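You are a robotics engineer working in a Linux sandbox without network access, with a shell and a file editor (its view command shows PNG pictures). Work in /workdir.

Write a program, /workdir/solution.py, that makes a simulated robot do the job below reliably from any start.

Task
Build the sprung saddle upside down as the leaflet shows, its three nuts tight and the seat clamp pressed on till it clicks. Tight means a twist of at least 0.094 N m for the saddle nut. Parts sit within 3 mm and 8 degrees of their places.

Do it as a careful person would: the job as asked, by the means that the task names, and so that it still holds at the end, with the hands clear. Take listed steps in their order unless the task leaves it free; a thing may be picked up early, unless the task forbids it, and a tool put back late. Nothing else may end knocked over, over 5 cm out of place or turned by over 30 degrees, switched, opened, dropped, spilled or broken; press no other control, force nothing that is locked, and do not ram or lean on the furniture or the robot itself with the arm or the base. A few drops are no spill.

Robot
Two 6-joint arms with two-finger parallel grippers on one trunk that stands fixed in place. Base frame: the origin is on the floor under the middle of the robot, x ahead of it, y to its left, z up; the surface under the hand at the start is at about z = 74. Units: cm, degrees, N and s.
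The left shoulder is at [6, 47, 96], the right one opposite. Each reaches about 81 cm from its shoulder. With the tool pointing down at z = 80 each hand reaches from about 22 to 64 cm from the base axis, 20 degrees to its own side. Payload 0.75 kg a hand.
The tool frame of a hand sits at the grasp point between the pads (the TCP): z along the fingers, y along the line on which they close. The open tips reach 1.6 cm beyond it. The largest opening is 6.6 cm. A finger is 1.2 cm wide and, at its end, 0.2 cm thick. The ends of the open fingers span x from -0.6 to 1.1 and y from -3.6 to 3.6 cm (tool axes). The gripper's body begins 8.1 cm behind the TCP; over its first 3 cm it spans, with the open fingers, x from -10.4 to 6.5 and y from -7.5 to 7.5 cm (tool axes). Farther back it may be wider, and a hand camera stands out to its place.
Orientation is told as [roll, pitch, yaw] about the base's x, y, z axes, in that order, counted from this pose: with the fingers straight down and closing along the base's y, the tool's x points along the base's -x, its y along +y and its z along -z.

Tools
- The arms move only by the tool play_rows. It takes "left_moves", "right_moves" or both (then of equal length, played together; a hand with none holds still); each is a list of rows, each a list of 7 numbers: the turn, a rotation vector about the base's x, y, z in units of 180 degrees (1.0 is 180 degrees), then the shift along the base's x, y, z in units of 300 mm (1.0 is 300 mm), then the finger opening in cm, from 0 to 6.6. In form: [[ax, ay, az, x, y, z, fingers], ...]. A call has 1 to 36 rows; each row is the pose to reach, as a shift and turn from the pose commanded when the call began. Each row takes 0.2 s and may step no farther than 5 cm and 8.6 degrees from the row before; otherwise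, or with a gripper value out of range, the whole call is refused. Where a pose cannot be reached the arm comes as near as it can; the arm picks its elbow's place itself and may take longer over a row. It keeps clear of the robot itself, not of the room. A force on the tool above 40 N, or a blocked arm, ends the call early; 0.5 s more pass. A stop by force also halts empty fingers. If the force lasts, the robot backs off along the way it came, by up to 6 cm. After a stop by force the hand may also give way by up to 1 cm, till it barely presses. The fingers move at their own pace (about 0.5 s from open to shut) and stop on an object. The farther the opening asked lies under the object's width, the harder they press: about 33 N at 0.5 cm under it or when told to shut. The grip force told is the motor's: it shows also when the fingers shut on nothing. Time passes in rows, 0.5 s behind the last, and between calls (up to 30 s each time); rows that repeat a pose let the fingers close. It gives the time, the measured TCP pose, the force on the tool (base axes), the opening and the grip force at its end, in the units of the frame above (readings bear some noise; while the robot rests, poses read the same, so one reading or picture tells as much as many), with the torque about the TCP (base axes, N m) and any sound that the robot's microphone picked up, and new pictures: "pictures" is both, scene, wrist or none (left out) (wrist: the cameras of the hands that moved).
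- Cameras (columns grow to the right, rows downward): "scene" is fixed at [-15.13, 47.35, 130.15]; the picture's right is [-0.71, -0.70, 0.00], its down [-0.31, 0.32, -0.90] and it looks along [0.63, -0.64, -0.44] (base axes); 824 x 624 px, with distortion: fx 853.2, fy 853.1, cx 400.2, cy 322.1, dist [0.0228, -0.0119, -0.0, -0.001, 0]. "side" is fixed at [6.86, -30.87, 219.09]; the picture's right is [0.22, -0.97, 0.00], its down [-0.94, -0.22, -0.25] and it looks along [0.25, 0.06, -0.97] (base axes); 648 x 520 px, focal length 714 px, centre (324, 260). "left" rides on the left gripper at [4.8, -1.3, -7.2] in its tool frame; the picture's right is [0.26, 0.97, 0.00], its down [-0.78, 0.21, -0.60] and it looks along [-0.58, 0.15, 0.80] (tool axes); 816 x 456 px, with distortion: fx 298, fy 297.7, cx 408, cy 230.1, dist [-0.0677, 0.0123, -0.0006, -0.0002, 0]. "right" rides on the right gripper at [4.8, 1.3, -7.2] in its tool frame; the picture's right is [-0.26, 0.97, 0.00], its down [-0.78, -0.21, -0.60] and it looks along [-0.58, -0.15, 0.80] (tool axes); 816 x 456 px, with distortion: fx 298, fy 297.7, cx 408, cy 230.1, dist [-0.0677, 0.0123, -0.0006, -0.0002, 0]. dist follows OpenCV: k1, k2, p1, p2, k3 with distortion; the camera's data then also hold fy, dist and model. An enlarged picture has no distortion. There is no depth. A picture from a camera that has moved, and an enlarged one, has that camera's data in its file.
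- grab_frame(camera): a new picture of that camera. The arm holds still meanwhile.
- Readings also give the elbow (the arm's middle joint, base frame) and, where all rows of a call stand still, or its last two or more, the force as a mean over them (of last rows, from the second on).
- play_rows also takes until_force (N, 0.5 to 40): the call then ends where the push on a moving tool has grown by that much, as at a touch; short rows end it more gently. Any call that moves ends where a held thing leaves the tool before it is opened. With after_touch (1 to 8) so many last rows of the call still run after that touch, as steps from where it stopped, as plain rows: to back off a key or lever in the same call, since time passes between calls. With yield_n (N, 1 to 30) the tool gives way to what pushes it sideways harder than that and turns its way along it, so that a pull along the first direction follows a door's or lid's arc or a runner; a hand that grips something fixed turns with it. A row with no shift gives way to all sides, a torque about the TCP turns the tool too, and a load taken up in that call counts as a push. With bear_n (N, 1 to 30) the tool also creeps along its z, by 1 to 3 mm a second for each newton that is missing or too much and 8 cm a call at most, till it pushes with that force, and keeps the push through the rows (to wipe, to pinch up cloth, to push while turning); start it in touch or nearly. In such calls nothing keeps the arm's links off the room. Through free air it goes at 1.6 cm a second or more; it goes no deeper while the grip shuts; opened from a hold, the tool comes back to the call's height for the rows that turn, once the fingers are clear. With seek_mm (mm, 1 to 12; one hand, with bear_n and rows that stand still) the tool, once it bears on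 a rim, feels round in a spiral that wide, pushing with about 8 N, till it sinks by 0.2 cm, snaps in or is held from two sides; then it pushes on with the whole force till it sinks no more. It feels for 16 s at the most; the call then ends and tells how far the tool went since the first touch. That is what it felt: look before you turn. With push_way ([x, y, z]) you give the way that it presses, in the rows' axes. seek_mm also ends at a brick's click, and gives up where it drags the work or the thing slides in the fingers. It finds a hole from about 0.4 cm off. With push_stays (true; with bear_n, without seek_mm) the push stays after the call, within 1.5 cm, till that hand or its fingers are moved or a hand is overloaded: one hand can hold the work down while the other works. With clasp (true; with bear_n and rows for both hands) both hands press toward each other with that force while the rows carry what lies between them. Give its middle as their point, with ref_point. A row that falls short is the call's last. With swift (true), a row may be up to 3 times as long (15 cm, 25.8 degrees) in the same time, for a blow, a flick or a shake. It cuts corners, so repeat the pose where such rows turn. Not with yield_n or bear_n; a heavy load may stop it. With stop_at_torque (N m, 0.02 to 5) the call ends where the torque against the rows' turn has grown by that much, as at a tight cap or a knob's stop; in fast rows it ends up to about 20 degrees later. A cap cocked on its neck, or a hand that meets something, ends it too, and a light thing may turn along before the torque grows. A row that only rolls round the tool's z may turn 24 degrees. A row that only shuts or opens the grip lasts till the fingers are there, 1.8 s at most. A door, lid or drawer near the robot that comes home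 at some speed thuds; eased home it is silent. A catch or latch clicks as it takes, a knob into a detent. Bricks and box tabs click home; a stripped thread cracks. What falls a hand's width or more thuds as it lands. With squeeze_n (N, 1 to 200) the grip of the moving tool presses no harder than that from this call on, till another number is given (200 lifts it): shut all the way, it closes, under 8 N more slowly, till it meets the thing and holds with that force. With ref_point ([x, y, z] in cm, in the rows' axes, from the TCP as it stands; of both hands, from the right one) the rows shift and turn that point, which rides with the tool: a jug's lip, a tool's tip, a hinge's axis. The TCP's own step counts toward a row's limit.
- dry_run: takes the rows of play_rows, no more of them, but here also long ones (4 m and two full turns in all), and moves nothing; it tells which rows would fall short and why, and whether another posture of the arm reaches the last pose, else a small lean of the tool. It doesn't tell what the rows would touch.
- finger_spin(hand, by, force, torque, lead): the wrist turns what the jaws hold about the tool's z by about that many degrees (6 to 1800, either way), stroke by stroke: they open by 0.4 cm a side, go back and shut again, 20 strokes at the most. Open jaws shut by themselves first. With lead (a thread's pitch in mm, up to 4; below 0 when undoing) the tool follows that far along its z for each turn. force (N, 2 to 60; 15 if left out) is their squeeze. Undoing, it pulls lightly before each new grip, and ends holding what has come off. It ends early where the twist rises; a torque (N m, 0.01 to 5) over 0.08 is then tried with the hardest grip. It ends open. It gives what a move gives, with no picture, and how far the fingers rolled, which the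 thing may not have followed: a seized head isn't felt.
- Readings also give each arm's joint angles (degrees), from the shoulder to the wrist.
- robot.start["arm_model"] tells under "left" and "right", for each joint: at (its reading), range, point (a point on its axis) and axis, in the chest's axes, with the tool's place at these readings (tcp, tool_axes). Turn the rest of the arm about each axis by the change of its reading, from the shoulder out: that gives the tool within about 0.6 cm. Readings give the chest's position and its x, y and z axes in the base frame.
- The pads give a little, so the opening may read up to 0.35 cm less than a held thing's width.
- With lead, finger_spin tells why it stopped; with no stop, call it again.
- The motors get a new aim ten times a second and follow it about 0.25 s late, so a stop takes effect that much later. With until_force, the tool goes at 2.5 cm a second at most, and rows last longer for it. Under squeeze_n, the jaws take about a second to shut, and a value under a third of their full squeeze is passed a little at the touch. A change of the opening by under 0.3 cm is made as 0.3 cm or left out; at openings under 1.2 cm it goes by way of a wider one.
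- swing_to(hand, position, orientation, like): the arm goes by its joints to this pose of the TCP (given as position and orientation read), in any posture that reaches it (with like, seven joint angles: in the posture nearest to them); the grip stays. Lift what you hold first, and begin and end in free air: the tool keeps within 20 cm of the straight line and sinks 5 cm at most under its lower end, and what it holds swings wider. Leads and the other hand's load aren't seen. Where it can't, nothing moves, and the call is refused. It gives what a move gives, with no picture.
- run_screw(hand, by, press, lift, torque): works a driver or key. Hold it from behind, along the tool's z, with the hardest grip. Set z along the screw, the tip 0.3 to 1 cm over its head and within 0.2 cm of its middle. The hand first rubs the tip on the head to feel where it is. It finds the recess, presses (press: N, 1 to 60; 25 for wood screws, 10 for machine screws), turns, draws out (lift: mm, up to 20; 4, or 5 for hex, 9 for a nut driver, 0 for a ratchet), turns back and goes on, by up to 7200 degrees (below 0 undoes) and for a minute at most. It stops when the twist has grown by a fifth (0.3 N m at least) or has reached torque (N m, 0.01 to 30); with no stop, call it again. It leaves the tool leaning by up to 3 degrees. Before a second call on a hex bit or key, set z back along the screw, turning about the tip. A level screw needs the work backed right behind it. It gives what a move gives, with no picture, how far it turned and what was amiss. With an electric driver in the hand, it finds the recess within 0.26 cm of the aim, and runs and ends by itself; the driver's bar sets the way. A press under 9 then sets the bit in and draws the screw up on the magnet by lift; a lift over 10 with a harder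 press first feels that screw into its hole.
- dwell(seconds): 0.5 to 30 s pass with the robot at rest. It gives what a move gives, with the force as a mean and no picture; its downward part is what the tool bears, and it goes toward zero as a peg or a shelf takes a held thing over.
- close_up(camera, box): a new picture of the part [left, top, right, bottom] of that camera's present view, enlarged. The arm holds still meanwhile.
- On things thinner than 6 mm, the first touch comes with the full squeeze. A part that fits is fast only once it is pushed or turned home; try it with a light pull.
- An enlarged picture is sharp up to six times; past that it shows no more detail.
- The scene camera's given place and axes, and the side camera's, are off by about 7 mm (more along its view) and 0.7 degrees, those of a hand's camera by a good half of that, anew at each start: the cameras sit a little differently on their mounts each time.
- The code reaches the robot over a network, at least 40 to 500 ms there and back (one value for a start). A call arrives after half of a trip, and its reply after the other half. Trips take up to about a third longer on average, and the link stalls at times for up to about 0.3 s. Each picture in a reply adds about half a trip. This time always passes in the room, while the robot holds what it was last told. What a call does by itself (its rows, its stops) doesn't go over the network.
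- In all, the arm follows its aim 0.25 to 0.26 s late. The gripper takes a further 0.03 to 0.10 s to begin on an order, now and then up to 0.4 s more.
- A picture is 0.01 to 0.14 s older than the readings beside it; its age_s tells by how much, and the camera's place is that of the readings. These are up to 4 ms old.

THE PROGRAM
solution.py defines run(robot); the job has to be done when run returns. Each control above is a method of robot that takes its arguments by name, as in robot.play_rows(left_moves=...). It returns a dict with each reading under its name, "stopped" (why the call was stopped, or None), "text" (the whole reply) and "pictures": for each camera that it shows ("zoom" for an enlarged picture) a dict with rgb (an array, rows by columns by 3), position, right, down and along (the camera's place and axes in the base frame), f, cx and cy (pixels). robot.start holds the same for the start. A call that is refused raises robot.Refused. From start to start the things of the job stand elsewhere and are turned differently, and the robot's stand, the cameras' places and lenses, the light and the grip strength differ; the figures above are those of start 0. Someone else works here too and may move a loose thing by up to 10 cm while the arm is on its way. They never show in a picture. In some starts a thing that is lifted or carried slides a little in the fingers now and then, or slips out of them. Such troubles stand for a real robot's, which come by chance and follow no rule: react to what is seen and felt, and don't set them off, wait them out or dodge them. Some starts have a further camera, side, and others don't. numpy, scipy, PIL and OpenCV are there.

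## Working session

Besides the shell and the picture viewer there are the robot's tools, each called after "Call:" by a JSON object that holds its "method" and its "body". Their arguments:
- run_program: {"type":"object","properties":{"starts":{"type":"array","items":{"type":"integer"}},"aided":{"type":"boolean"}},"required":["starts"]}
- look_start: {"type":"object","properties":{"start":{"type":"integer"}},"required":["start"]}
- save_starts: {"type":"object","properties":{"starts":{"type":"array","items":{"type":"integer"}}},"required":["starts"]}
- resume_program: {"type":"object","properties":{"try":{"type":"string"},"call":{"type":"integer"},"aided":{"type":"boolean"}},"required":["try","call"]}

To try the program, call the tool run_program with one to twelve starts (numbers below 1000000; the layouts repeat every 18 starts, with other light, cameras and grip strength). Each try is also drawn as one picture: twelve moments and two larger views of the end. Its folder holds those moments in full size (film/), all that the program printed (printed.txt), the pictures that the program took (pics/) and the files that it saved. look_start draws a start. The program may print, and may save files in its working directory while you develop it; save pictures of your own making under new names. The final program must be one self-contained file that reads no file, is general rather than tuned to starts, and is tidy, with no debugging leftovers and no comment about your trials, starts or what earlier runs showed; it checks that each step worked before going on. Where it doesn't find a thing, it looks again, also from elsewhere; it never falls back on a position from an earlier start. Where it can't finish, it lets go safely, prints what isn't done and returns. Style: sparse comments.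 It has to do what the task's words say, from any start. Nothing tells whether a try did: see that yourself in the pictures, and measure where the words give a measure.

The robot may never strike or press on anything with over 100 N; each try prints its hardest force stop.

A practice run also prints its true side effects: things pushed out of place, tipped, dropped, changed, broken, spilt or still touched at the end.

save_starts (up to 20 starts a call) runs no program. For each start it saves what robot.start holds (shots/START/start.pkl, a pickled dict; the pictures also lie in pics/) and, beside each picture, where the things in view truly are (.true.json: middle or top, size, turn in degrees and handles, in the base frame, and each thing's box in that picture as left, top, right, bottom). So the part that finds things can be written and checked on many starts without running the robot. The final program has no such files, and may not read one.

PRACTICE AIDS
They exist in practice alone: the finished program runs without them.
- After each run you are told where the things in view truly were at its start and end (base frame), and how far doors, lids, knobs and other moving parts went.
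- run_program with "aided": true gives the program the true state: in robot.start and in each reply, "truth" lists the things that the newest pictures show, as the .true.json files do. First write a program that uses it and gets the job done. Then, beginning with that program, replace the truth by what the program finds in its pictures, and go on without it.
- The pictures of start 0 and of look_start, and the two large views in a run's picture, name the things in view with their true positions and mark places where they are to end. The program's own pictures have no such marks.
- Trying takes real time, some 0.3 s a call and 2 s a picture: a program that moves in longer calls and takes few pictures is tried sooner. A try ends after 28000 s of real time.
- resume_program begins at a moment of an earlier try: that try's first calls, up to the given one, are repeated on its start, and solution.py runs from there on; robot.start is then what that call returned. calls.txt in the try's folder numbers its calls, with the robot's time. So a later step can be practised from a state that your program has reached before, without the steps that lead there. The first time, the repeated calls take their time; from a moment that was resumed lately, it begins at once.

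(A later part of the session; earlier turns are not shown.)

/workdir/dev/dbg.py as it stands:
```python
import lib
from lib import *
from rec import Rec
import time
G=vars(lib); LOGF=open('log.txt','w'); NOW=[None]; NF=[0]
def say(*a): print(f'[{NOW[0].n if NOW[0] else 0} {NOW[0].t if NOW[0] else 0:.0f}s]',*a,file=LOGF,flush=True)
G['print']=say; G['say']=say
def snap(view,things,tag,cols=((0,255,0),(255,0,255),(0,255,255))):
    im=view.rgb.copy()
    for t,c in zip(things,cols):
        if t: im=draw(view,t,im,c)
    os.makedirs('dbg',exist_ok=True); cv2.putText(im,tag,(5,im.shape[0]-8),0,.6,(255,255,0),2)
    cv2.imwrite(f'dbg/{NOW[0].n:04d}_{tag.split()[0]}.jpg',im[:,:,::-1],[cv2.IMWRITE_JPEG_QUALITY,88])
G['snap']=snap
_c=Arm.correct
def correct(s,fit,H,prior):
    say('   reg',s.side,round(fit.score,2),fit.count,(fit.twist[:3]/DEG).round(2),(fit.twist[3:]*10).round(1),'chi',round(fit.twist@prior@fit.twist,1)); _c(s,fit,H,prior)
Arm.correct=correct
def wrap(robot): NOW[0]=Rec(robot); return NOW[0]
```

Call:
{"method": "run_program", "body": {"starts": [0,13,11]}}

```text
start 0: the program ran to its end; ended at 440 s after 279 calls; force stops 0; side effects: none; picture: runs/012_start0/film.png
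truly, at the start (base frame, cm): spring cushion middle [56.8, 17.6, 74.4], turned 20.0 degrees; coil spring middle [37.9, 12.9, 76.5], turned 81.0 degrees; saddle washer middle [41.0, 7.0, 75.8], turned -90.0 degrees; spring cushion middle [46.1, -0.2, 75.3], turned 178.0 degrees; coil spring middle [53.6, -2.2, 77.4], turned -112.0 degrees; saddle washer middle [41.0, 1.5, 75.8], turned -90.0 degrees; nose spacer middle [29.6, 1.1, 76.4], turned 64.0 degrees; rail frame middle [43.1, -55.3, 75.2], turned -15.0 degrees; saddle nut middle [34.0, 7.0, 76.0], turned -90.0 degrees; saddle nut middle [34.0, 1.5, 76.0], turned -90.0 degrees; saddle nut middle [34.0, -4.0, 76.0], turned -90.0 degrees; seat clamp middle [38.4, -37.5, 76.3], turned 100.0 degrees; saddle top middle [44.1, -21.0, 80.5], turned -90.0 degrees; saddle board middle [44.5, -22.0, 76.4], turned -90.0 degrees
truly, at the end (base frame, cm): spring cushion middle [51.6, -15.2, 78.9], turned -30.0 degrees; coil spring middle [51.6, -15.3, 81.8], turned 16.0 degrees; saddle washer middle [41.0, 7.0, 75.8], turned -90.0 degrees; spring cushion middle [51.8, -26.8, 78.9], turned -176.0 degrees; coil spring middle [51.8, -26.8, 81.8], turned -104.0 degrees; saddle washer middle [51.8, -26.9, 84.9], turned -114.0 degrees; nose spacer middle [35.7, -21.2, 80.0], turned 75.0 degrees; rail frame middle [43.7, -21.2, 83.2], turned -89.0 degrees; saddle nut middle [34.0, 7.0, 76.0], turned -90.0 degrees; saddle nut middle [34.0, 1.5, 76.0], turned -90.0 degrees; saddle nut middle [34.0, -4.0, 76.0], turned -90.0 degrees; seat clamp middle [38.5, -37.7, 76.4], turned 100.0 degrees; saddle top middle [44.1, -21.1, 80.5], turned -89.0 degrees; saddle board middle [44.5, -22.0, 76.4], turned -90.0 degrees; saddle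 leaflet middle [75.2, -13.7, 87.3], turned -82.0 degrees

start 13: the program ran to its end; ended at 183 s after 116 calls; force stops 0; side effects: none; picture: runs/012_start13/film.png
truly, at the start (base frame, cm): spring cushion middle [40.2, 26.7, 74.4], turned -171.0 degrees; coil spring middle [47.9, 16.2, 77.4], turned 7.0 degrees; saddle washer middle [41.0, 17.0, 75.8], turned -90.0 degrees; spring cushion middle [48.0, 8.7, 75.3], turned -90.0 degrees; coil spring middle [57.4, 4.4, 77.4], turned -79.0 degrees; saddle washer middle [41.0, 11.5, 75.8], turned -90.0 degrees; nose spacer middle [41.0, 6.0, 76.4], turned -90.0 degrees; rail frame middle [46.9, -38.7, 75.8], turned 85.0 degrees; saddle nut middle [34.0, 17.0, 76.0], turned -90.0 degrees; saddle nut middle [34.0, 11.5, 76.0], turned -90.0 degrees; saddle nut middle [34.0, 6.0, 76.0], turned -90.0 degrees; seat clamp middle [34.5, -24.5, 76.6], turned -90.0 degrees; saddle top middle [44.1, -11.0, 80.5], turned -90.0 degrees; saddle board middle [44.5, -12.0, 76.4], turned -90.0 degrees; saddle leaflet middle [73.4, -9.4, 87.3], turned -86.0 degrees
truly, at the end (base frame, cm): spring cushion middle [51.6, -4.9, 78.9], turned -79.0 degrees; coil spring middle [47.9, 16.2, 77.4], turned 7.0 degrees; saddle washer middle [41.0, 17.0, 75.8], turned -90.0 degrees; spring cushion middle [51.7, -16.5, 78.9], turned -44.0 degrees; coil spring middle [42.3, -0.1, 77.4], turned -134.0 degrees; saddle washer middle [41.0, 11.5, 75.8], turned -90.0 degrees; nose spacer middle [41.0, 6.0, 76.4], turned -90.0 degrees; rail frame middle [46.9, -38.7, 75.8], turned 85.0 degrees; saddle nut middle [34.0, 17.0, 76.0], turned -90.0 degrees; saddle nut middle [34.0, 11.5, 76.0], turned -90.0 degrees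; saddle nut middle [34.0, 6.0, 76.0], turned -90.0 degrees; seat clamp middle [34.5, -24.5, 76.6], turned -90.0 degrees; saddle board middle [44.5, -12.0, 76.4], turned -90.0 degrees; saddle top middle [44.1, -10.8, 80.5], turned -89.0 degrees; saddle leaflet middle [73.4, -9.4, 87.3], turned -86.0 degrees

start 11: the program ran to its end; ended at 540 s after 324 calls; force stops 0; side effects: none; picture: runs/012_start11/film.png
truly, at the start (base frame, cm): spring cushion middle [53.0, 16.5, 75.3], turned -90.0 degrees; coil spring middle [58.2, 22.9, 76.5], turned 77.0 degrees; saddle washer middle [46.0, 17.0, 75.8], turned -90.0 degrees; spring cushion middle [52.2, 3.9, 75.3], turned 2.0 degrees; coil spring middle [59.7, 10.2, 77.4], turned 31.0 degrees; saddle washer middle [46.0, 11.5, 75.8], turned -90.0 degrees; nose spacer middle [32.4, -16.8, 75.0], turned 90.0 degrees; rail frame middle [47.6, -44.1, 75.2], turned -7.0 degrees; saddle nut middle [39.0, 17.0, 76.0], turned -90.0 degrees; saddle nut middle [39.0, 11.5, 76.0], turned -90.0 degrees; saddle nut middle [39.0, 6.0, 76.0], turned -90.0 degrees; seat clamp middle [39.5, -24.5, 76.6], turned -90.0 degrees; saddle top middle [49.1, -11.0, 80.5], turned -90.0 degrees; saddle board middle [49.5, -12.0, 76.4], turned -90.0 degrees
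truly, at the end (base frame, cm): spring cushion middle [56.6, -5.3, 78.9], turned -105.0 degrees; coil spring middle [56.5, -5.3, 81.8], turned 76.0 degrees; saddle washer middle [46.0, 17.0, 75.8], turned -90.0 degrees; spring cushion middle [56.6, -16.9, 78.9], turned 46.0 degrees; coil spring middle [56.6, -16.9, 81.8], turned -1.0 degrees; saddle washer middle [46.0, 11.5, 75.8], turned -90.0 degrees; nose spacer middle [40.6, -11.2, 80.0], turned -131.0 degrees; rail frame middle [49.1, -10.9, 84.9], turned -90.0 degrees; saddle nut middle [39.0, 17.0, 76.0], turned -90.0 degrees; saddle nut middle [39.0, 11.5, 76.0], turned -90.0 degrees; saddle nut middle [39.0, 6.0, 76.0], turned -90.0 degrees; seat clamp middle [39.5, -24.5, 76.6], turned -90.0 degrees; saddle top middle [49.0, -11.1, 80.5], turned -90.0 degrees; saddle board middle [49.5, -12.0, 76.4], turned -90.0 degrees; saddle leaflet middle [79.6, -12.7, 87.3], turned -83.0 degrees
```

```bash
cd /workdir; grep -v ' reg ' runs/012_start0/log.txt | sed -n '/CHECKPOINT five/,$p' | cut -c1-140; for n in 13 11; do echo; tail -n4 runs/012_start$n/log.txt | cut -c1-140; done
```

```text
[217 353s] CHECKPOINT five 217
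[217 353s] PLAN rail frame [  0.66 -25.53  75.45] right 0 1.0 goal
[220 357s] sight rail frame 0.74 [  0.66 -25.56  75.54] False
[229 373s] at False [-0.89  0.19  0.12]
[231 376s] shut 5.04 33.1 [0.36 0.28 0.58]
[234 378s] grip rail frame 0.79 [-0.15 -0.28  0.15 -1.05  0.56 -0.62] 5.04
[237 384s] grip rail frame 0.71 [ 0.29 -0.03  0.14 -0.04  0.02 -0.17] 5.04
[237 384s]    saddle 0.72 652 [-0.   -0.01 -0.01  0.02 -0.11  0.03]
[238 387s] above True [ 0.13 -0.24  4.46  0.19 -0.24  4.55  0.08 -0.34  4.96]
[240 387s] grip rail frame 0.68 [-0.07  0.07  0.05  0.03 -0.03 -0.02] 5.04
[240 387s]    saddle 0.7 616 [ 0.   -0.01 -0.04 -0.03 -0.08  0.02]
[244 394s] above True [-0.16 -0.17  2.75 -0.37 -0.17  2.66 -0.3   0.15  2.84]
[245 396s] in 0.8 [ 1.11 -0.   -0.4   0.77 -0.   -0.41  0.98  0.47 -0.68] [1.9, 1.8, -2.4]
[246 398s] in 1.6 [ 0.62  0.59 -0.78  0.39  0.59 -0.87  0.47  0.92 -0.63] [-0.1, 0.6, -2.7]
[248 398s] grip rail frame 0.68 [ 0.05 -0.15 -0.    0.05  0.01  0.02] 5.04
[252 403s] seat 0.69 [-0.19 -0.21 -0.05 -0.04 -0.42  0.84]
[253 405s] CHECKPOINT frame 253
[253 405s] PLAN washer [-3.5 23.5 75.8] right 7 3.9 goal
[256 409s] sight washer 0.53 [-3.52 23.51 75.91] False
[259 415s] at True [-0.   -0.24  0.92]
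[261 419s] shut 1.91 12.5 [-0.14  0.29  1.17]
[264 421s] grip washer 0.56 [ 0.79  0.29 -0.32 -1.98  0.32  0.13] 1.9
[267 426s] grip washer 0.62 [-0.01 -0.33  0.04  0.07 -0.02 -0.12] 1.9
[267 426s]    saddle 0.55 270 [-0.01 -0.01 -0.3   0.12  0.18  0.01]
[268 429s] above True [-0.14  0.39  6.35]
[270 429s] grip washer 0.62 [ 0.05  0.05 -0.    0.01  0.   -0.01] 1.9
[270 429s]    saddle 0.68 184 [-0.01 -0.    0.23 -0.47 -0.27  0.  ]
[271 432s] above True [0.03 0.31 3.88]
[272 434s] in 1.1 [0.4  0.28 0.37] [-1.5, 0.3, -0.7]
[274 434s] grip washer 0.49 [-0.66  0.47  0.29  0.23 -0.17 -0.36] 1.91
[278 438s] seat 0.68 [ 0.09 -0.16  0.    0.47 -0.19  0.25]
[279 440s] CHECKPOINT w1 279
[279 440s] Traceback (most recent call last):
  File "solution.py", line 10, in run
    put(job,WASHER,'right',84.9); save(job,'w1'); put(job,WASHER,'left',84.9,relay=True); save(job,'w2')
                                                  ~~~^^^^^^^^^^^^^^^^^^^^^^^^^^^^^^^^^^^
  File "/workdir/dev/aid.py", line 45, in put
    arm,stand=job.fetch(part,site.saddle@seat,kind.turns,drop+1,**k)
              ~~~~~~~~~^^^^^^^^^^^^^^^^^^^^^^^^^^^^^^^^^^^^^^^^^^^^^
  File "/workdir/src/h_job.py", line 211, in fetch
    raise Trouble(f"no way to bring the {part.kind.name}")
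lib.Trouble: no way to bring the washer

[279 440s] cpu 12.717011857

    raise Trouble(f"the {kind.name} is not where it was")
lib.Trouble: the spring is not where it was

[116 182s] cpu 8.714931138

    raise Trouble(f"no way to bring the {part.kind.name}")
lib.Trouble: no way to bring the washer

[324 540s] cpu 14.453547239
```

```bash
cd /workdir; ls; wc -l src/*.py dev/*.py; cat solution.py; ls runs | tail -20
```

```text
dev
pics
runs
shots
solution.py
src
start0
    92 src/a_base.py
   108 src/b_shape.py
   173 src/c_models.py
   190 src/d_view.py
   222 src/e_arm.py
   149 src/f_site.py
   117 src/g_plan.py
   218 src/h_job.py
    46 dev/aid.py
    41 dev/ba.py
    36 dev/cam0.py
    19 dev/dbg.py
     8 dev/f1.py
    19 dev/f2.py
    39 dev/f3.py
    13 dev/f4.py
    23 dev/f5.py
    54 dev/geo1.py
    10 dev/geo2.py
    16 dev/geo3.py
    49 dev/geo4.py
    16 dev/geo5.py
    10 dev/h1.py
    30 dev/k1.py
    19 dev/k2.py
    12 dev/k3.py
    20 dev/kin0.py
    20 dev/lib.py
     9 dev/m1.py
     6 dev/m2.py
    21 dev/p1.py
    57 dev/p2.py
    30 dev/p3.py
    11 dev/plot.py
    17 dev/r1.py
    17 dev/rec.py
    18 dev/replay.py
     5 dev/sh.py
    16 dev/vw.py
    36 dev/x0.py
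    54 dev/x1.py
  2066 total
import sys,traceback; sys.path.insert(0,'/workdir/dev')
from dbg import *
import aid; from aid import *
aid.print=say
def run(robot):
    n=layout(robot.start); robot=wrap(robot); job=Job(robot); views=job.begin(); aided(job.site,views,n); site=job.site
    try:
        for kind,stud,z in((CUSHION,'right',78.9),(CUSHION,'left',78.9),(SPRING,'right',81.8),(SPRING,'left',81.8),(SPACER,'nose',80.0)): put(job,kind,stud,z)
        save(job,'five'); put(job,FRAME,'left',84.3); save(job,'frame')
        put(job,WASHER,'right',84.9); save(job,'w1'); put(job,WASHER,'left',84.9,relay=True); save(job,'w2')
    except Exception: say(traceback.format_exc())
    say('cpu',time.process_time())
006_start1
006_start13
006_start3
006_start5
007_start0
007_start3
008_start0
009_start0
010_start1
010_start14
010_start16
010_start3
010_start5
010_start8
011_start0
011_start1
011_start3
012_start0
012_start11
012_start13
```

```bash
cd /workdir; cat src/a_base.py src/b_shape.py src/c_models.py
```

```text
"""Builds the sprung saddle: both hand cameras locate everything by fitting shape models to edges."""
import functools
import itertools

import cv2
import numpy as np
from scipy.interpolate import CubicSpline
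from scipy.spatial import ConvexHull
from scipy.spatial.transform import Rotation

cv2.setNumThreads(1)
X, Y, Z = np.eye(3)
DEG = np.pi / 180
norm = np.linalg.norm


class Trouble(Exception):
    """A step did not work out."""


def unit(v):
    v = np.asarray(v, float)
    return v / (norm(v, axis=-1, keepdims=True) + 1e-12)


def turn(vector):
    return Rotation.from_rotvec(vector).as_matrix()


def turn_vector(R):
    return Rotation.from_matrix(R).as_rotvec()


def pose(p=(0, 0, 0), R=None):
    T = np.eye(4)
    T[:3, 3] = p
    if R is not None:
        T[:3, :3] = R
    return T


def spin(axis, degrees):
    return pose(R=turn(np.asarray(axis, float) * degrees * DEG))


def inv(T):
    return pose(-T[:3, 3] @ T[:3, :3], T[:3, :3].T)


def carry(T, points):
    moved = np.asarray(points, float) @ np.swapaxes(T[..., :3, :3], -1, -2)
    return moved + (T[:3, 3] if T.ndim == 2 else T[..., None, :3, 3])


def shifted(T, by):
    return pose(by) @ T


def nudged(T, twist, pivot):
    """T turned by twist[:3] about the pivot and shifted by twist[3:]."""
    R = turn(twist[:3])
    return pose(pivot - R @ pivot + twist[3:], R) @ T


def twist_between(A, B, pivot):
    D = B @ inv(A)
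    return np.r_[turn_vector(D[:3, :3]), carry(D, pivot) - pivot]


def swing(a, b):
    """The shortest rotation that takes direction a to b."""
    return turn(unit(np.cross(a, b)) * np.arctan2(norm(np.cross(a, b)), np.dot(a, b)))


def angle(a, b):
    return np.arctan2(norm(np.cross(a, b)), np.dot(a, b)) / DEG


def rates(f, n, pivot):
    """The twists about the pivot that small changes of the n arguments of the pose f cause."""
    rest = f(np.zeros(n))
    return np.array([twist_between(rest, f(1e-5 * e), pivot) for e in np.eye(n)]).T / 1e-5


def stiffness(turn_sd, shift_sd, axes=np.eye(3)):
    """Information matrix of a pose that is known to so many degrees and centimetres along the axes."""
    both = np.kron(np.eye(2), axes)
    return both / np.r_[np.ones(3) * turn_sd * DEG, np.ones(3) * shift_sd] ** 2 @ both.T


def grid(xs, ys, zs):
    return np.array(list(itertools.product(xs, ys, zs)), float)


# ---------------------------------------------------------------- shapes

def spokes(axis, n):
    a = (np.arange(n)[:, None] + 0.5) * 2 * np.pi / n
    u = unit(np.cross(axis, [0.37, 0.81, 0.45]))
    return np.cos(a) * u + np.sin(a) * np.cross(axis, u)


class Shape:
    """Rods and convex blocks that hide what is behind them, with the edges that a camera sees."""

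    def __init__(self, step):
        self.step = step
        self.rods, self.blocks, self.hulls = [], [], []
        self.lines, self.flanks = np.zeros((0, 7)), np.zeros((0, 8))

    def line(self, points, weight=1.0, closed=False, step=None):
        points = np.asarray(points, float)
        if closed:
            points = np.vstack([points, points[:1]])
        way = np.r_[0, np.cumsum(norm(np.diff(points, axis=0), axis=1))]
        n = max(1, round(way[-1] / (step or self.step)))
        at = (np.arange(n) + 0.5) * way[-1] / n
        k = np.searchsorted(way, at) - 1
        along = unit(points[k + 1] - points[k])
        rows = np.c_[points[k] + along * (at - way[k])[:, None], along, np.full(n, weight)]
        self.lines = np.vstack([self.lines, rows])
        return self

    def ring(self, centre, axis, r, weight=1.0):
        out = spokes(axis, max(12, round(2 * np.pi * r / self.step)))
        self.lines = np.vstack([self.lines, np.c_[centre + r * out, np.cross(axis, out), np.full(len(out), weight)]])
        return self

    def rod(self, a, b, r, hole=0.0, rims=(1.0, 1.0), flank=1.0):
        a, b = np.asarray(a, float), np.asarray(b, float)
        axis = unit(b - a)
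        self.rods.append((a, axis, norm(b - a), r))
        self.hulls.append(np.vstack([end + r * spokes(axis, 12) for end in (a, b)]))
        for end, weight in zip((a, b), rims):
            if weight:
                self.ring(end, axis, r, weight)
            if hole:
                self.ring(end, axis, hole)
        if flank:
            n = max(1, round(norm(b - a) / self.step))
            middles = a + np.outer((np.arange(n) + 0.5) / n, b - a)
            self.flanks = np.vstack([self.flanks, np.c_[middles, np.tile([*axis, r, flank], (n, 1))]])
        return self

    def block(self, corners):
        self.blocks.append(np.unique(np.round(ConvexHull(corners).equations, 5), axis=0))
        self.hulls.append(np.asarray(corners, float))
        return self

    def prism(self, outline, by, weights=(1.0, 1.0, 1.0)):
        outline = np.asarray(outline, float)
        self.block(np.vstack([outline, outline + by]))
        for a, b in zip(outline, np.roll(outline, -1, 0)):
            for ends, weight in zip(((a, b), (a + by, b + by), (a, a + by)), weights):
                if weight:
                    self.line(ends, weight)
        return self

    def box(self, low, high, weights=(1.0, 1.0, 1.0)):
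        (x0, y0, z0), (x1, y1, z1) = low, high
        return self.prism([[x0, y0, z0], [x1, y0, z0], [x1, y1, z0], [x0, y1, z0]], Z * (z1 - z0), weights)

    @functools.cache
    def skin(self, gap):
        """Points about that far apart all over the shape."""
        points = np.vstack([np.linspace(a, b, int(norm(b - a) / gap) + 2)
                            for hull in self.hulls for a, b in itertools.combinations(hull[::1 + len(hull) // 24], 2)])
        return np.vstack([points[np.unique(np.round(points / gap), axis=0, return_index=True)[1]], self.hulls[0]])

    def edges(self, eye):
        """Rows of point, tangent and weight, with the flanks of rods as seen from the eye."""
        middle, axis, r, weight = np.split(self.flanks, [3, 6, 7], axis=1)
        out = eye - middle
        out -= axis * (out * axis).sum(1, keepdims=True)
        lean = np.minimum(r / (norm(out, axis=1, keepdims=True) + 1e-9), 1)
        out = unit(out)
        side = np.cross(axis, out) * np.sqrt(1 - lean ** 2)
        return np.vstack([self.lines] + [np.c_[middle + r * (out * lean + s * side), axis, weight] for s in (1, -1)])

    def hides(self, points, eye, grow=-0.02):
        """Which points cannot be seen from the eye."""
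        way = eye - points
        hidden = np.zeros(len(points), bool)
        for a, axis, length, r in self.rods:
            h, dh = (points - a) @ axis, way @ axis
            p, d = points - a - np.outer(h, axis), way - np.outer(dh, axis)
            A, B = (d * d).sum(1) + 1e-12, (p * d).sum(1)
            root = B * B - A * ((p * p).sum(1) - (r + grow) ** 2)
            half = np.sqrt(np.maximum(root, 0))
            dh = np.where(abs(dh) < 1e-9, 1e-9, dh)
            t0, t1 = (-grow - h) / dh, (length + grow - h) / dh
            enter = np.maximum(np.maximum((-B - half) / A, np.minimum(t0, t1)), 0)
            leave = np.minimum(np.minimum((-B + half) / A, np.maximum(t0, t1)), 1)
            hidden |= (root > 0) & (enter < leave)
        for planes in self.blocks:
            rate = way @ planes[:, :3].T
            t = -(points @ planes[:, :3].T + planes[:, 3] - grow) / np.where(abs(rate) < 1e-9, 1e-9, rate)
            outward = rate > -1e-9
            hidden |= np.where(outward, 0, t).max(1, initial=0) < np.where(outward, t, 1).min(1, initial=1)
        return hidden


# ---------------------------------------------------------------- models
# Everything is placed in the board's frame: its middle is the origin, heights count from the floor.

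TABLE, BOARD_TOP, PLATE, TIP, WIDE = 74.0, 74.9, 78.5, 1.6, 6.6
DOWN = np.diag([-1.0, 1, -1])
STUDS = {"left": np.array([7.2, 6.8, 86.1]), "right": np.array([7.2, -4.8, 86.1]), "nose": np.array([-8.8, 1.0, 83.1])}
NUT_PEGS = [np.array([-10.5, y, 75.7]) for y in (18.0, 23.5, 29.0)]
WASHER_PEGS = [np.array([-3.5, y, 75.7]) for y in (23.5, 29.0)]


def finger(side):
    def corner(front, outer, z):
        back = TIP - z
        return np.array([0.87 + 0.204 * back if front else -0.12 - 0.338 * back,
                         side * (0.092 * back + outer * (0.146 + 0.336 * back)), z])

    shape = Shape(0.15).block([corner(front, outer, z) for front in (0, 1) for outer in (0, 1) for z in (TIP, -5)])
    shape.block(grid((-2.9, 2.75), (side * 0.6, side * 2.6), (-5, -8)))
    shape.line([corner(0, 0, -4), corner(0, 0, TIP)]).line([corner(1, 1, TIP), corner(1, 1, -3.8)])
    shape.line([corner(0, 0, TIP), corner(1, 0, TIP), corner(1, 1, TIP)], step=0.05)
    return shape.rod((1.91, side * 0.6, -5.02), (1.91, side * 2.55, -5.02), 0.89, rims=(0, 0.3))


def fingers(opening, T=np.eye(4)):
    return [(shape, T @ pose((0, side * opening / 2, 0))) for side, shape in FINGERS.items()]


def gripper_body():
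    shape = Shape(1.0)
    for spans in (((-3, 3), (-7.5, 7.5), (-7.2, -11)), ((-10.6, 0), (-2.6, 2.6), (-9.8, -16)),
                  ((2, 6.8), (-3, 3), (-6.3, -10)), ((-3.5, 3.5), (-3.5, 3.5), (-11, -23))):
        shape.block(grid(*spans))
    return shape


def hexagon(r):
    return r * np.array([[np.cos(a), np.sin(a), 0] for a in np.arange(6) * 60 * DEG])


def board():
    shape = Shape(0.3).block(grid((-15, 15), (-32.5, 32.5), (TABLE, BOARD_TOP)))
    shape.line([(x, y, BOARD_TOP) for x, y in ((-15, -32.5), (15, -32.5), (15, 32.5), (-15, 32.5))], closed=True, step=0.5)
    pegs = [(x, 1 + side * y, 76.83, 0.58) for x, y in ((11.5, 8.76), (1.41, 7.89), (-11.46, 2.72)) for side in (1, -1)]
    pegs += [(*peg, 0.55) for peg in NUT_PEGS] + [(*peg, 0.7) for peg in WASHER_PEGS]
    for x, y, z, r in pegs:
        shape.rod((x, y, BOARD_TOP), (x, y, z), r, rims=(1, 0.3))
    for x, y, z in ((9.7, -17.7, 78.5), (9.7, -29.3, 78.5), (-6.3, -23.5, 75.7)):
        shape.rod((x, y, BOARD_TOP), (x, y, z), 0.8).rod((x, y, z), (x, y, z + 0.4), 0.37, rims=(0, 0.5), flank=0)
    return shape


def saddle():
    shape = Shape(0.2)
    rivets = [(10.73, 5.2), (10.85, -1.88), (9.51, 9.22), (9.81, -6.82), (7.39, 9.75), (8.03, -7.83), (3.49, 8.0),
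              (4.3, -6.61), (-0.89, 4.43), (0.04, -3.22), (-5.76, 2.42), (-4.86, -0.64), (-9.52, 2.04), (-8.9, -0.1),
              (-11.25, 1.67), (-11.08, 0.24)]
    for x, y in rivets:
        shape.ring(np.array([x, y, 78.63]), Z, 0.26)
    for top in STUDS.values():
        shape.rod((*top[:2], PLATE), top - 0.1 * Z, 0.4, rims=(0.3, 0), flank=0.5).ring(top, Z, 0.31)
    for a, b in (((-6.6, 1), (4, 1)), ((-1, 2.58), (4, 4.42)), ((-1, -0.58), (4, -2.42)), ((10, 3.8), (10, -1.8))):
        for side in (0.3, -0.3):
            shape.line(np.c_[[a, b], [PLATE, PLATE]] + side * np.cross(Z, unit([*np.subtract(b, a), 0])), 0.3, step=0.4)
    half = np.array([(11.43, 0), (11.34, 2.72), (11.04, 5.5), (10.52, 7.45), (9.77, 8.8), (8.37, 9.5), (6.71, 9.42),
                     (4.82, 8.84), (2.89, 7.65), (0.88, 6.08), (-1.06, 4.45), (-2.77, 3.25), (-4.67, 2.52),
                     (-6.79, 2.03), (-9.16, 1.84), (-10.97, 1.62), (-12.04, 1.15), (-12.58, 0)])
    knots = np.vstack([half, half[-2::-1] * [1, -1]]) + [0.22, 1.0]
    way = np.r_[0, np.cumsum(norm(np.diff(knots, axis=0), axis=1) ** 0.5)]
    rim, at = CubicSpline(way, knots, bc_type="periodic"), np.linspace(0, way[-1], 160, endpoint=False)

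    def loop(out, z):
        return np.c_[rim(at) + out * unit(rim(at, 1))[:, ::-1] * [1, -1], np.full(len(at), z)]

    shape.line(loop(0, 79.28), closed=True, step=0.4).line(loop(0.29, 79.28), 0.5, closed=True, step=0.4)
    loops = np.array([loop(0.08, PLATE), loop(0.08, 79.25), loop(0.24, 79.25), loop(0.5, 76.5)])
    for i in range(0, len(at), 5):
        shape.block(loops[:, [i, (i + 5) % len(at)]].reshape(-1, 3))
    for outline in (((11.2, 6), (8.2, 9.3), (5.2, 8.5), (-2.3, 3)), ((-2, 2.3), (-12, 1.5))):
        shape.block([(x, 1 + side * y, z) for x, y in outline for side in (1, -1) for z in (75.5, PLATE)])
    return shape


def leaflet():
    face = np.array([[-9.65, -21, TABLE], [-9.65, 21, TABLE], [3.75, 21, 100.5], [3.75, -21, 100.5]])
    shape = Shape(0.8).line(face, closed=True)
    for low, high in itertools.pairwise(np.linspace(0, 1, 14)):
        front = np.vstack([face[:2] + u * (face[:1:-1] - face[:2]) for u in (low, high)])
        shape.block(np.vstack([front, front * [0, 1, 1] + 9.65 * X]))
    return shape


def rail_frame():
    shape = Shape(0.2).box((-0.58, -4.8, 0.08), (0.58, 4.8, 0.42), (0.5, 1, 0))
    for eye in FRAME_EYES:
        shape.rod(eye, eye + 0.5 * Z, 1.17, 0.48)
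    rail = np.array([(0, 3.44, 0.26), (-1.3, 2.88, 0.3), (-2.6, 2.42, 0.29), (-4, 2.22, 0.29), (-10.7, 2.2, 0.29),
                     (-11.8, 2.15, -0.23), (-13, 1.93, -1.12), (-14.1, 1.45, -2.14), (-15.1, 0.91, -2.46)])
    for side in (1, -1):
        for a, b in itertools.pairwise(rail * [1, side, 1]):
            shape.rod(a, b, 0.32, rims=(0, 0))
        for x in (-6.17, -8.61):
            shape.rod((x - 0.09, side * 2.2, 0.29), (x + 0.09, side * 2.2, 0.29), 0.52, rims=(0.5, 0.5))
    return shape


def seat_clamp():
    shape = Shape(0.15).box((-0.98, -2.97, -0.77), (0.98, 2.97, -0.24)).rod(-0.24 * Z, 1.75 * Z, 1.45)
    shape.ring(1.75 * Z, Z, 1.11)
    for side in (1, -1):
        jaw = [(-0.98, side * y, z) for y, z in ((2.98, -0.77), (2.98, -1.72), (2.77, -1.72), (2.63, -1.43), (2.63, -0.77))]
        shape.prism(jaw, 1.96 * X, (1, 1, 0.5))
        shape.prism(hexagon(0.66)[:, [1, 2, 0]] + [0, side * 3.11, -0.97], side * 0.33 * Y, (0.5, 0.5, 0.5))
    return shape


def coil_spring():
    shape = Shape(0.15).rod(-2.2 * Z, 2.2 * Z, 1.77, rims=(0, 0), flank=0.5)
    for side in (1, -1):
        shape.rod(side * 2.28 * Z, side * 2.5 * Z, 1.69, rims=(0.4, 1), flank=0).ring(side * 2.5 * Z, Z, 0.49, 1.5)
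    return shape


def hex_nut():
    shape = Shape(0.08).prism(hexagon(0.755) - 0.32 * Z, 0.64 * Z, (1, 1, 0.5))
    return shape.ring(0.32 * Z, Z, 0.42).ring(-0.32 * Z, Z, 0.42)


def disc(r, height, hole, step):
    return Shape(step).rod(-height / 2 * Z, height / 2 * Z, r, hole, flank=height > 0.5)


FINGERS = {side: finger(side) for side in (1, -1)}
FRAME_EYES = np.array([(0, 5.8, 0), (0, -5.8, 0), (-16, 0, -2.8)])
BODY, BOARD, SADDLE, LEAFLET = gripper_body(), board(), saddle(), leaflet()


class Kind:
    """A kind of part. It is gripped across its y, with a point of the pads at its spot."""

    def __init__(self, name, shape, width, spot, pad, turns, rests, flat=False, reversible=True):
        self.name, self.shape, self.width, self.flat = name, shape, width, flat
        self.spot, self.pad = np.array(spot, float), np.array([pad[0], 0, TIP - pad[1]])
        self.round = turns > 6
        self.turns = np.array([spin(Z, a) @ spin(Y, b) for a in np.arange(turns) * 360 / turns
                               for b in (0, 180)[:1 + reversible]])
        self.corners = np.vstack(shape.hulls)
        self.radius = norm(self.corners, axis=1).max()
        self.rests = [spin(Y, a) for a in rests]
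        self.gap = min(width + 1.2, WIDE)
        self.grips = np.array([self.grip(lean) for lean in (0, 12, 25, 35, 45, 65, 90, -12, -25, -35, -45, -65)])

    def grip(self, lean):
        """The hand's pose in the part's frame. A lean above 0 brings the camera over the part."""
        raised = self.spot + self.flat * 0.5 * abs(np.sin(lean * DEG)) * Z
        return pose(raised) @ spin(Y, lean) @ pose(R=DOWN) @ pose(-self.pad)

    def laid(self, T, floor):
        return shifted(T, (floor - carry(T, self.corners)[:, 2].min()) * Z)


CUSHION = Kind("cushion", disc(2, 0.8, 0.5, 0.2), 4.0, (0, 0, -0.2), (0.38, 0), 24, [0], flat=True)
SPRING = Kind("spring", coil_spring(), 3.54, (0, 0, 1.2), (0.38, 0.4), 24, [0, 90])
SPACER = Kind("spacer", disc(1, 3, 0.45, 0.12), 2.0, (0, 0, 0.6), (0.38, 0.4), 24, [0, 90])
WASHER = Kind("washer", disc(0.97, 0.2, 0.46, 0.1), 1.94, (0, 0, 0), (0.38, 0.3), 24, [0])
NUT = Kind("nut", hex_nut(), 1.31, (0, 0, -0.2), (0.25, 0), 6, [0], flat=True)
FRAME = Kind("rail frame", rail_frame(), 5.04, (-7.4, 0, 0.29), (0.38, 0.6), 1, [10], reversible=False)
CLAMP = Kind("seat clamp", seat_clamp(), 2.9, (0, 0, 0.65), (0.38, 0.4), 2, [0, 90, 73], reversible=False)
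FRAME.grips = np.array([pose((x, 0, 0.29)) @ spin(Z, yaw) @ pose(-FRAME.spot) @ FRAME.grip(lean)
                        for x in (-7.4, -4.8) for yaw in (0, 180) for lean in (0, 15, -15, 30, -30)])
ROBOT = Shape(1.0).block(grid((-20, 17), (-70, 70), (TABLE, 83.5)))
UNKNOWN = Shape(1.0).block(grid((-25, 45), (-70, 70), (TABLE, 81))).block(grid((22, 45), (-40, 45), (TABLE, 102)))
```

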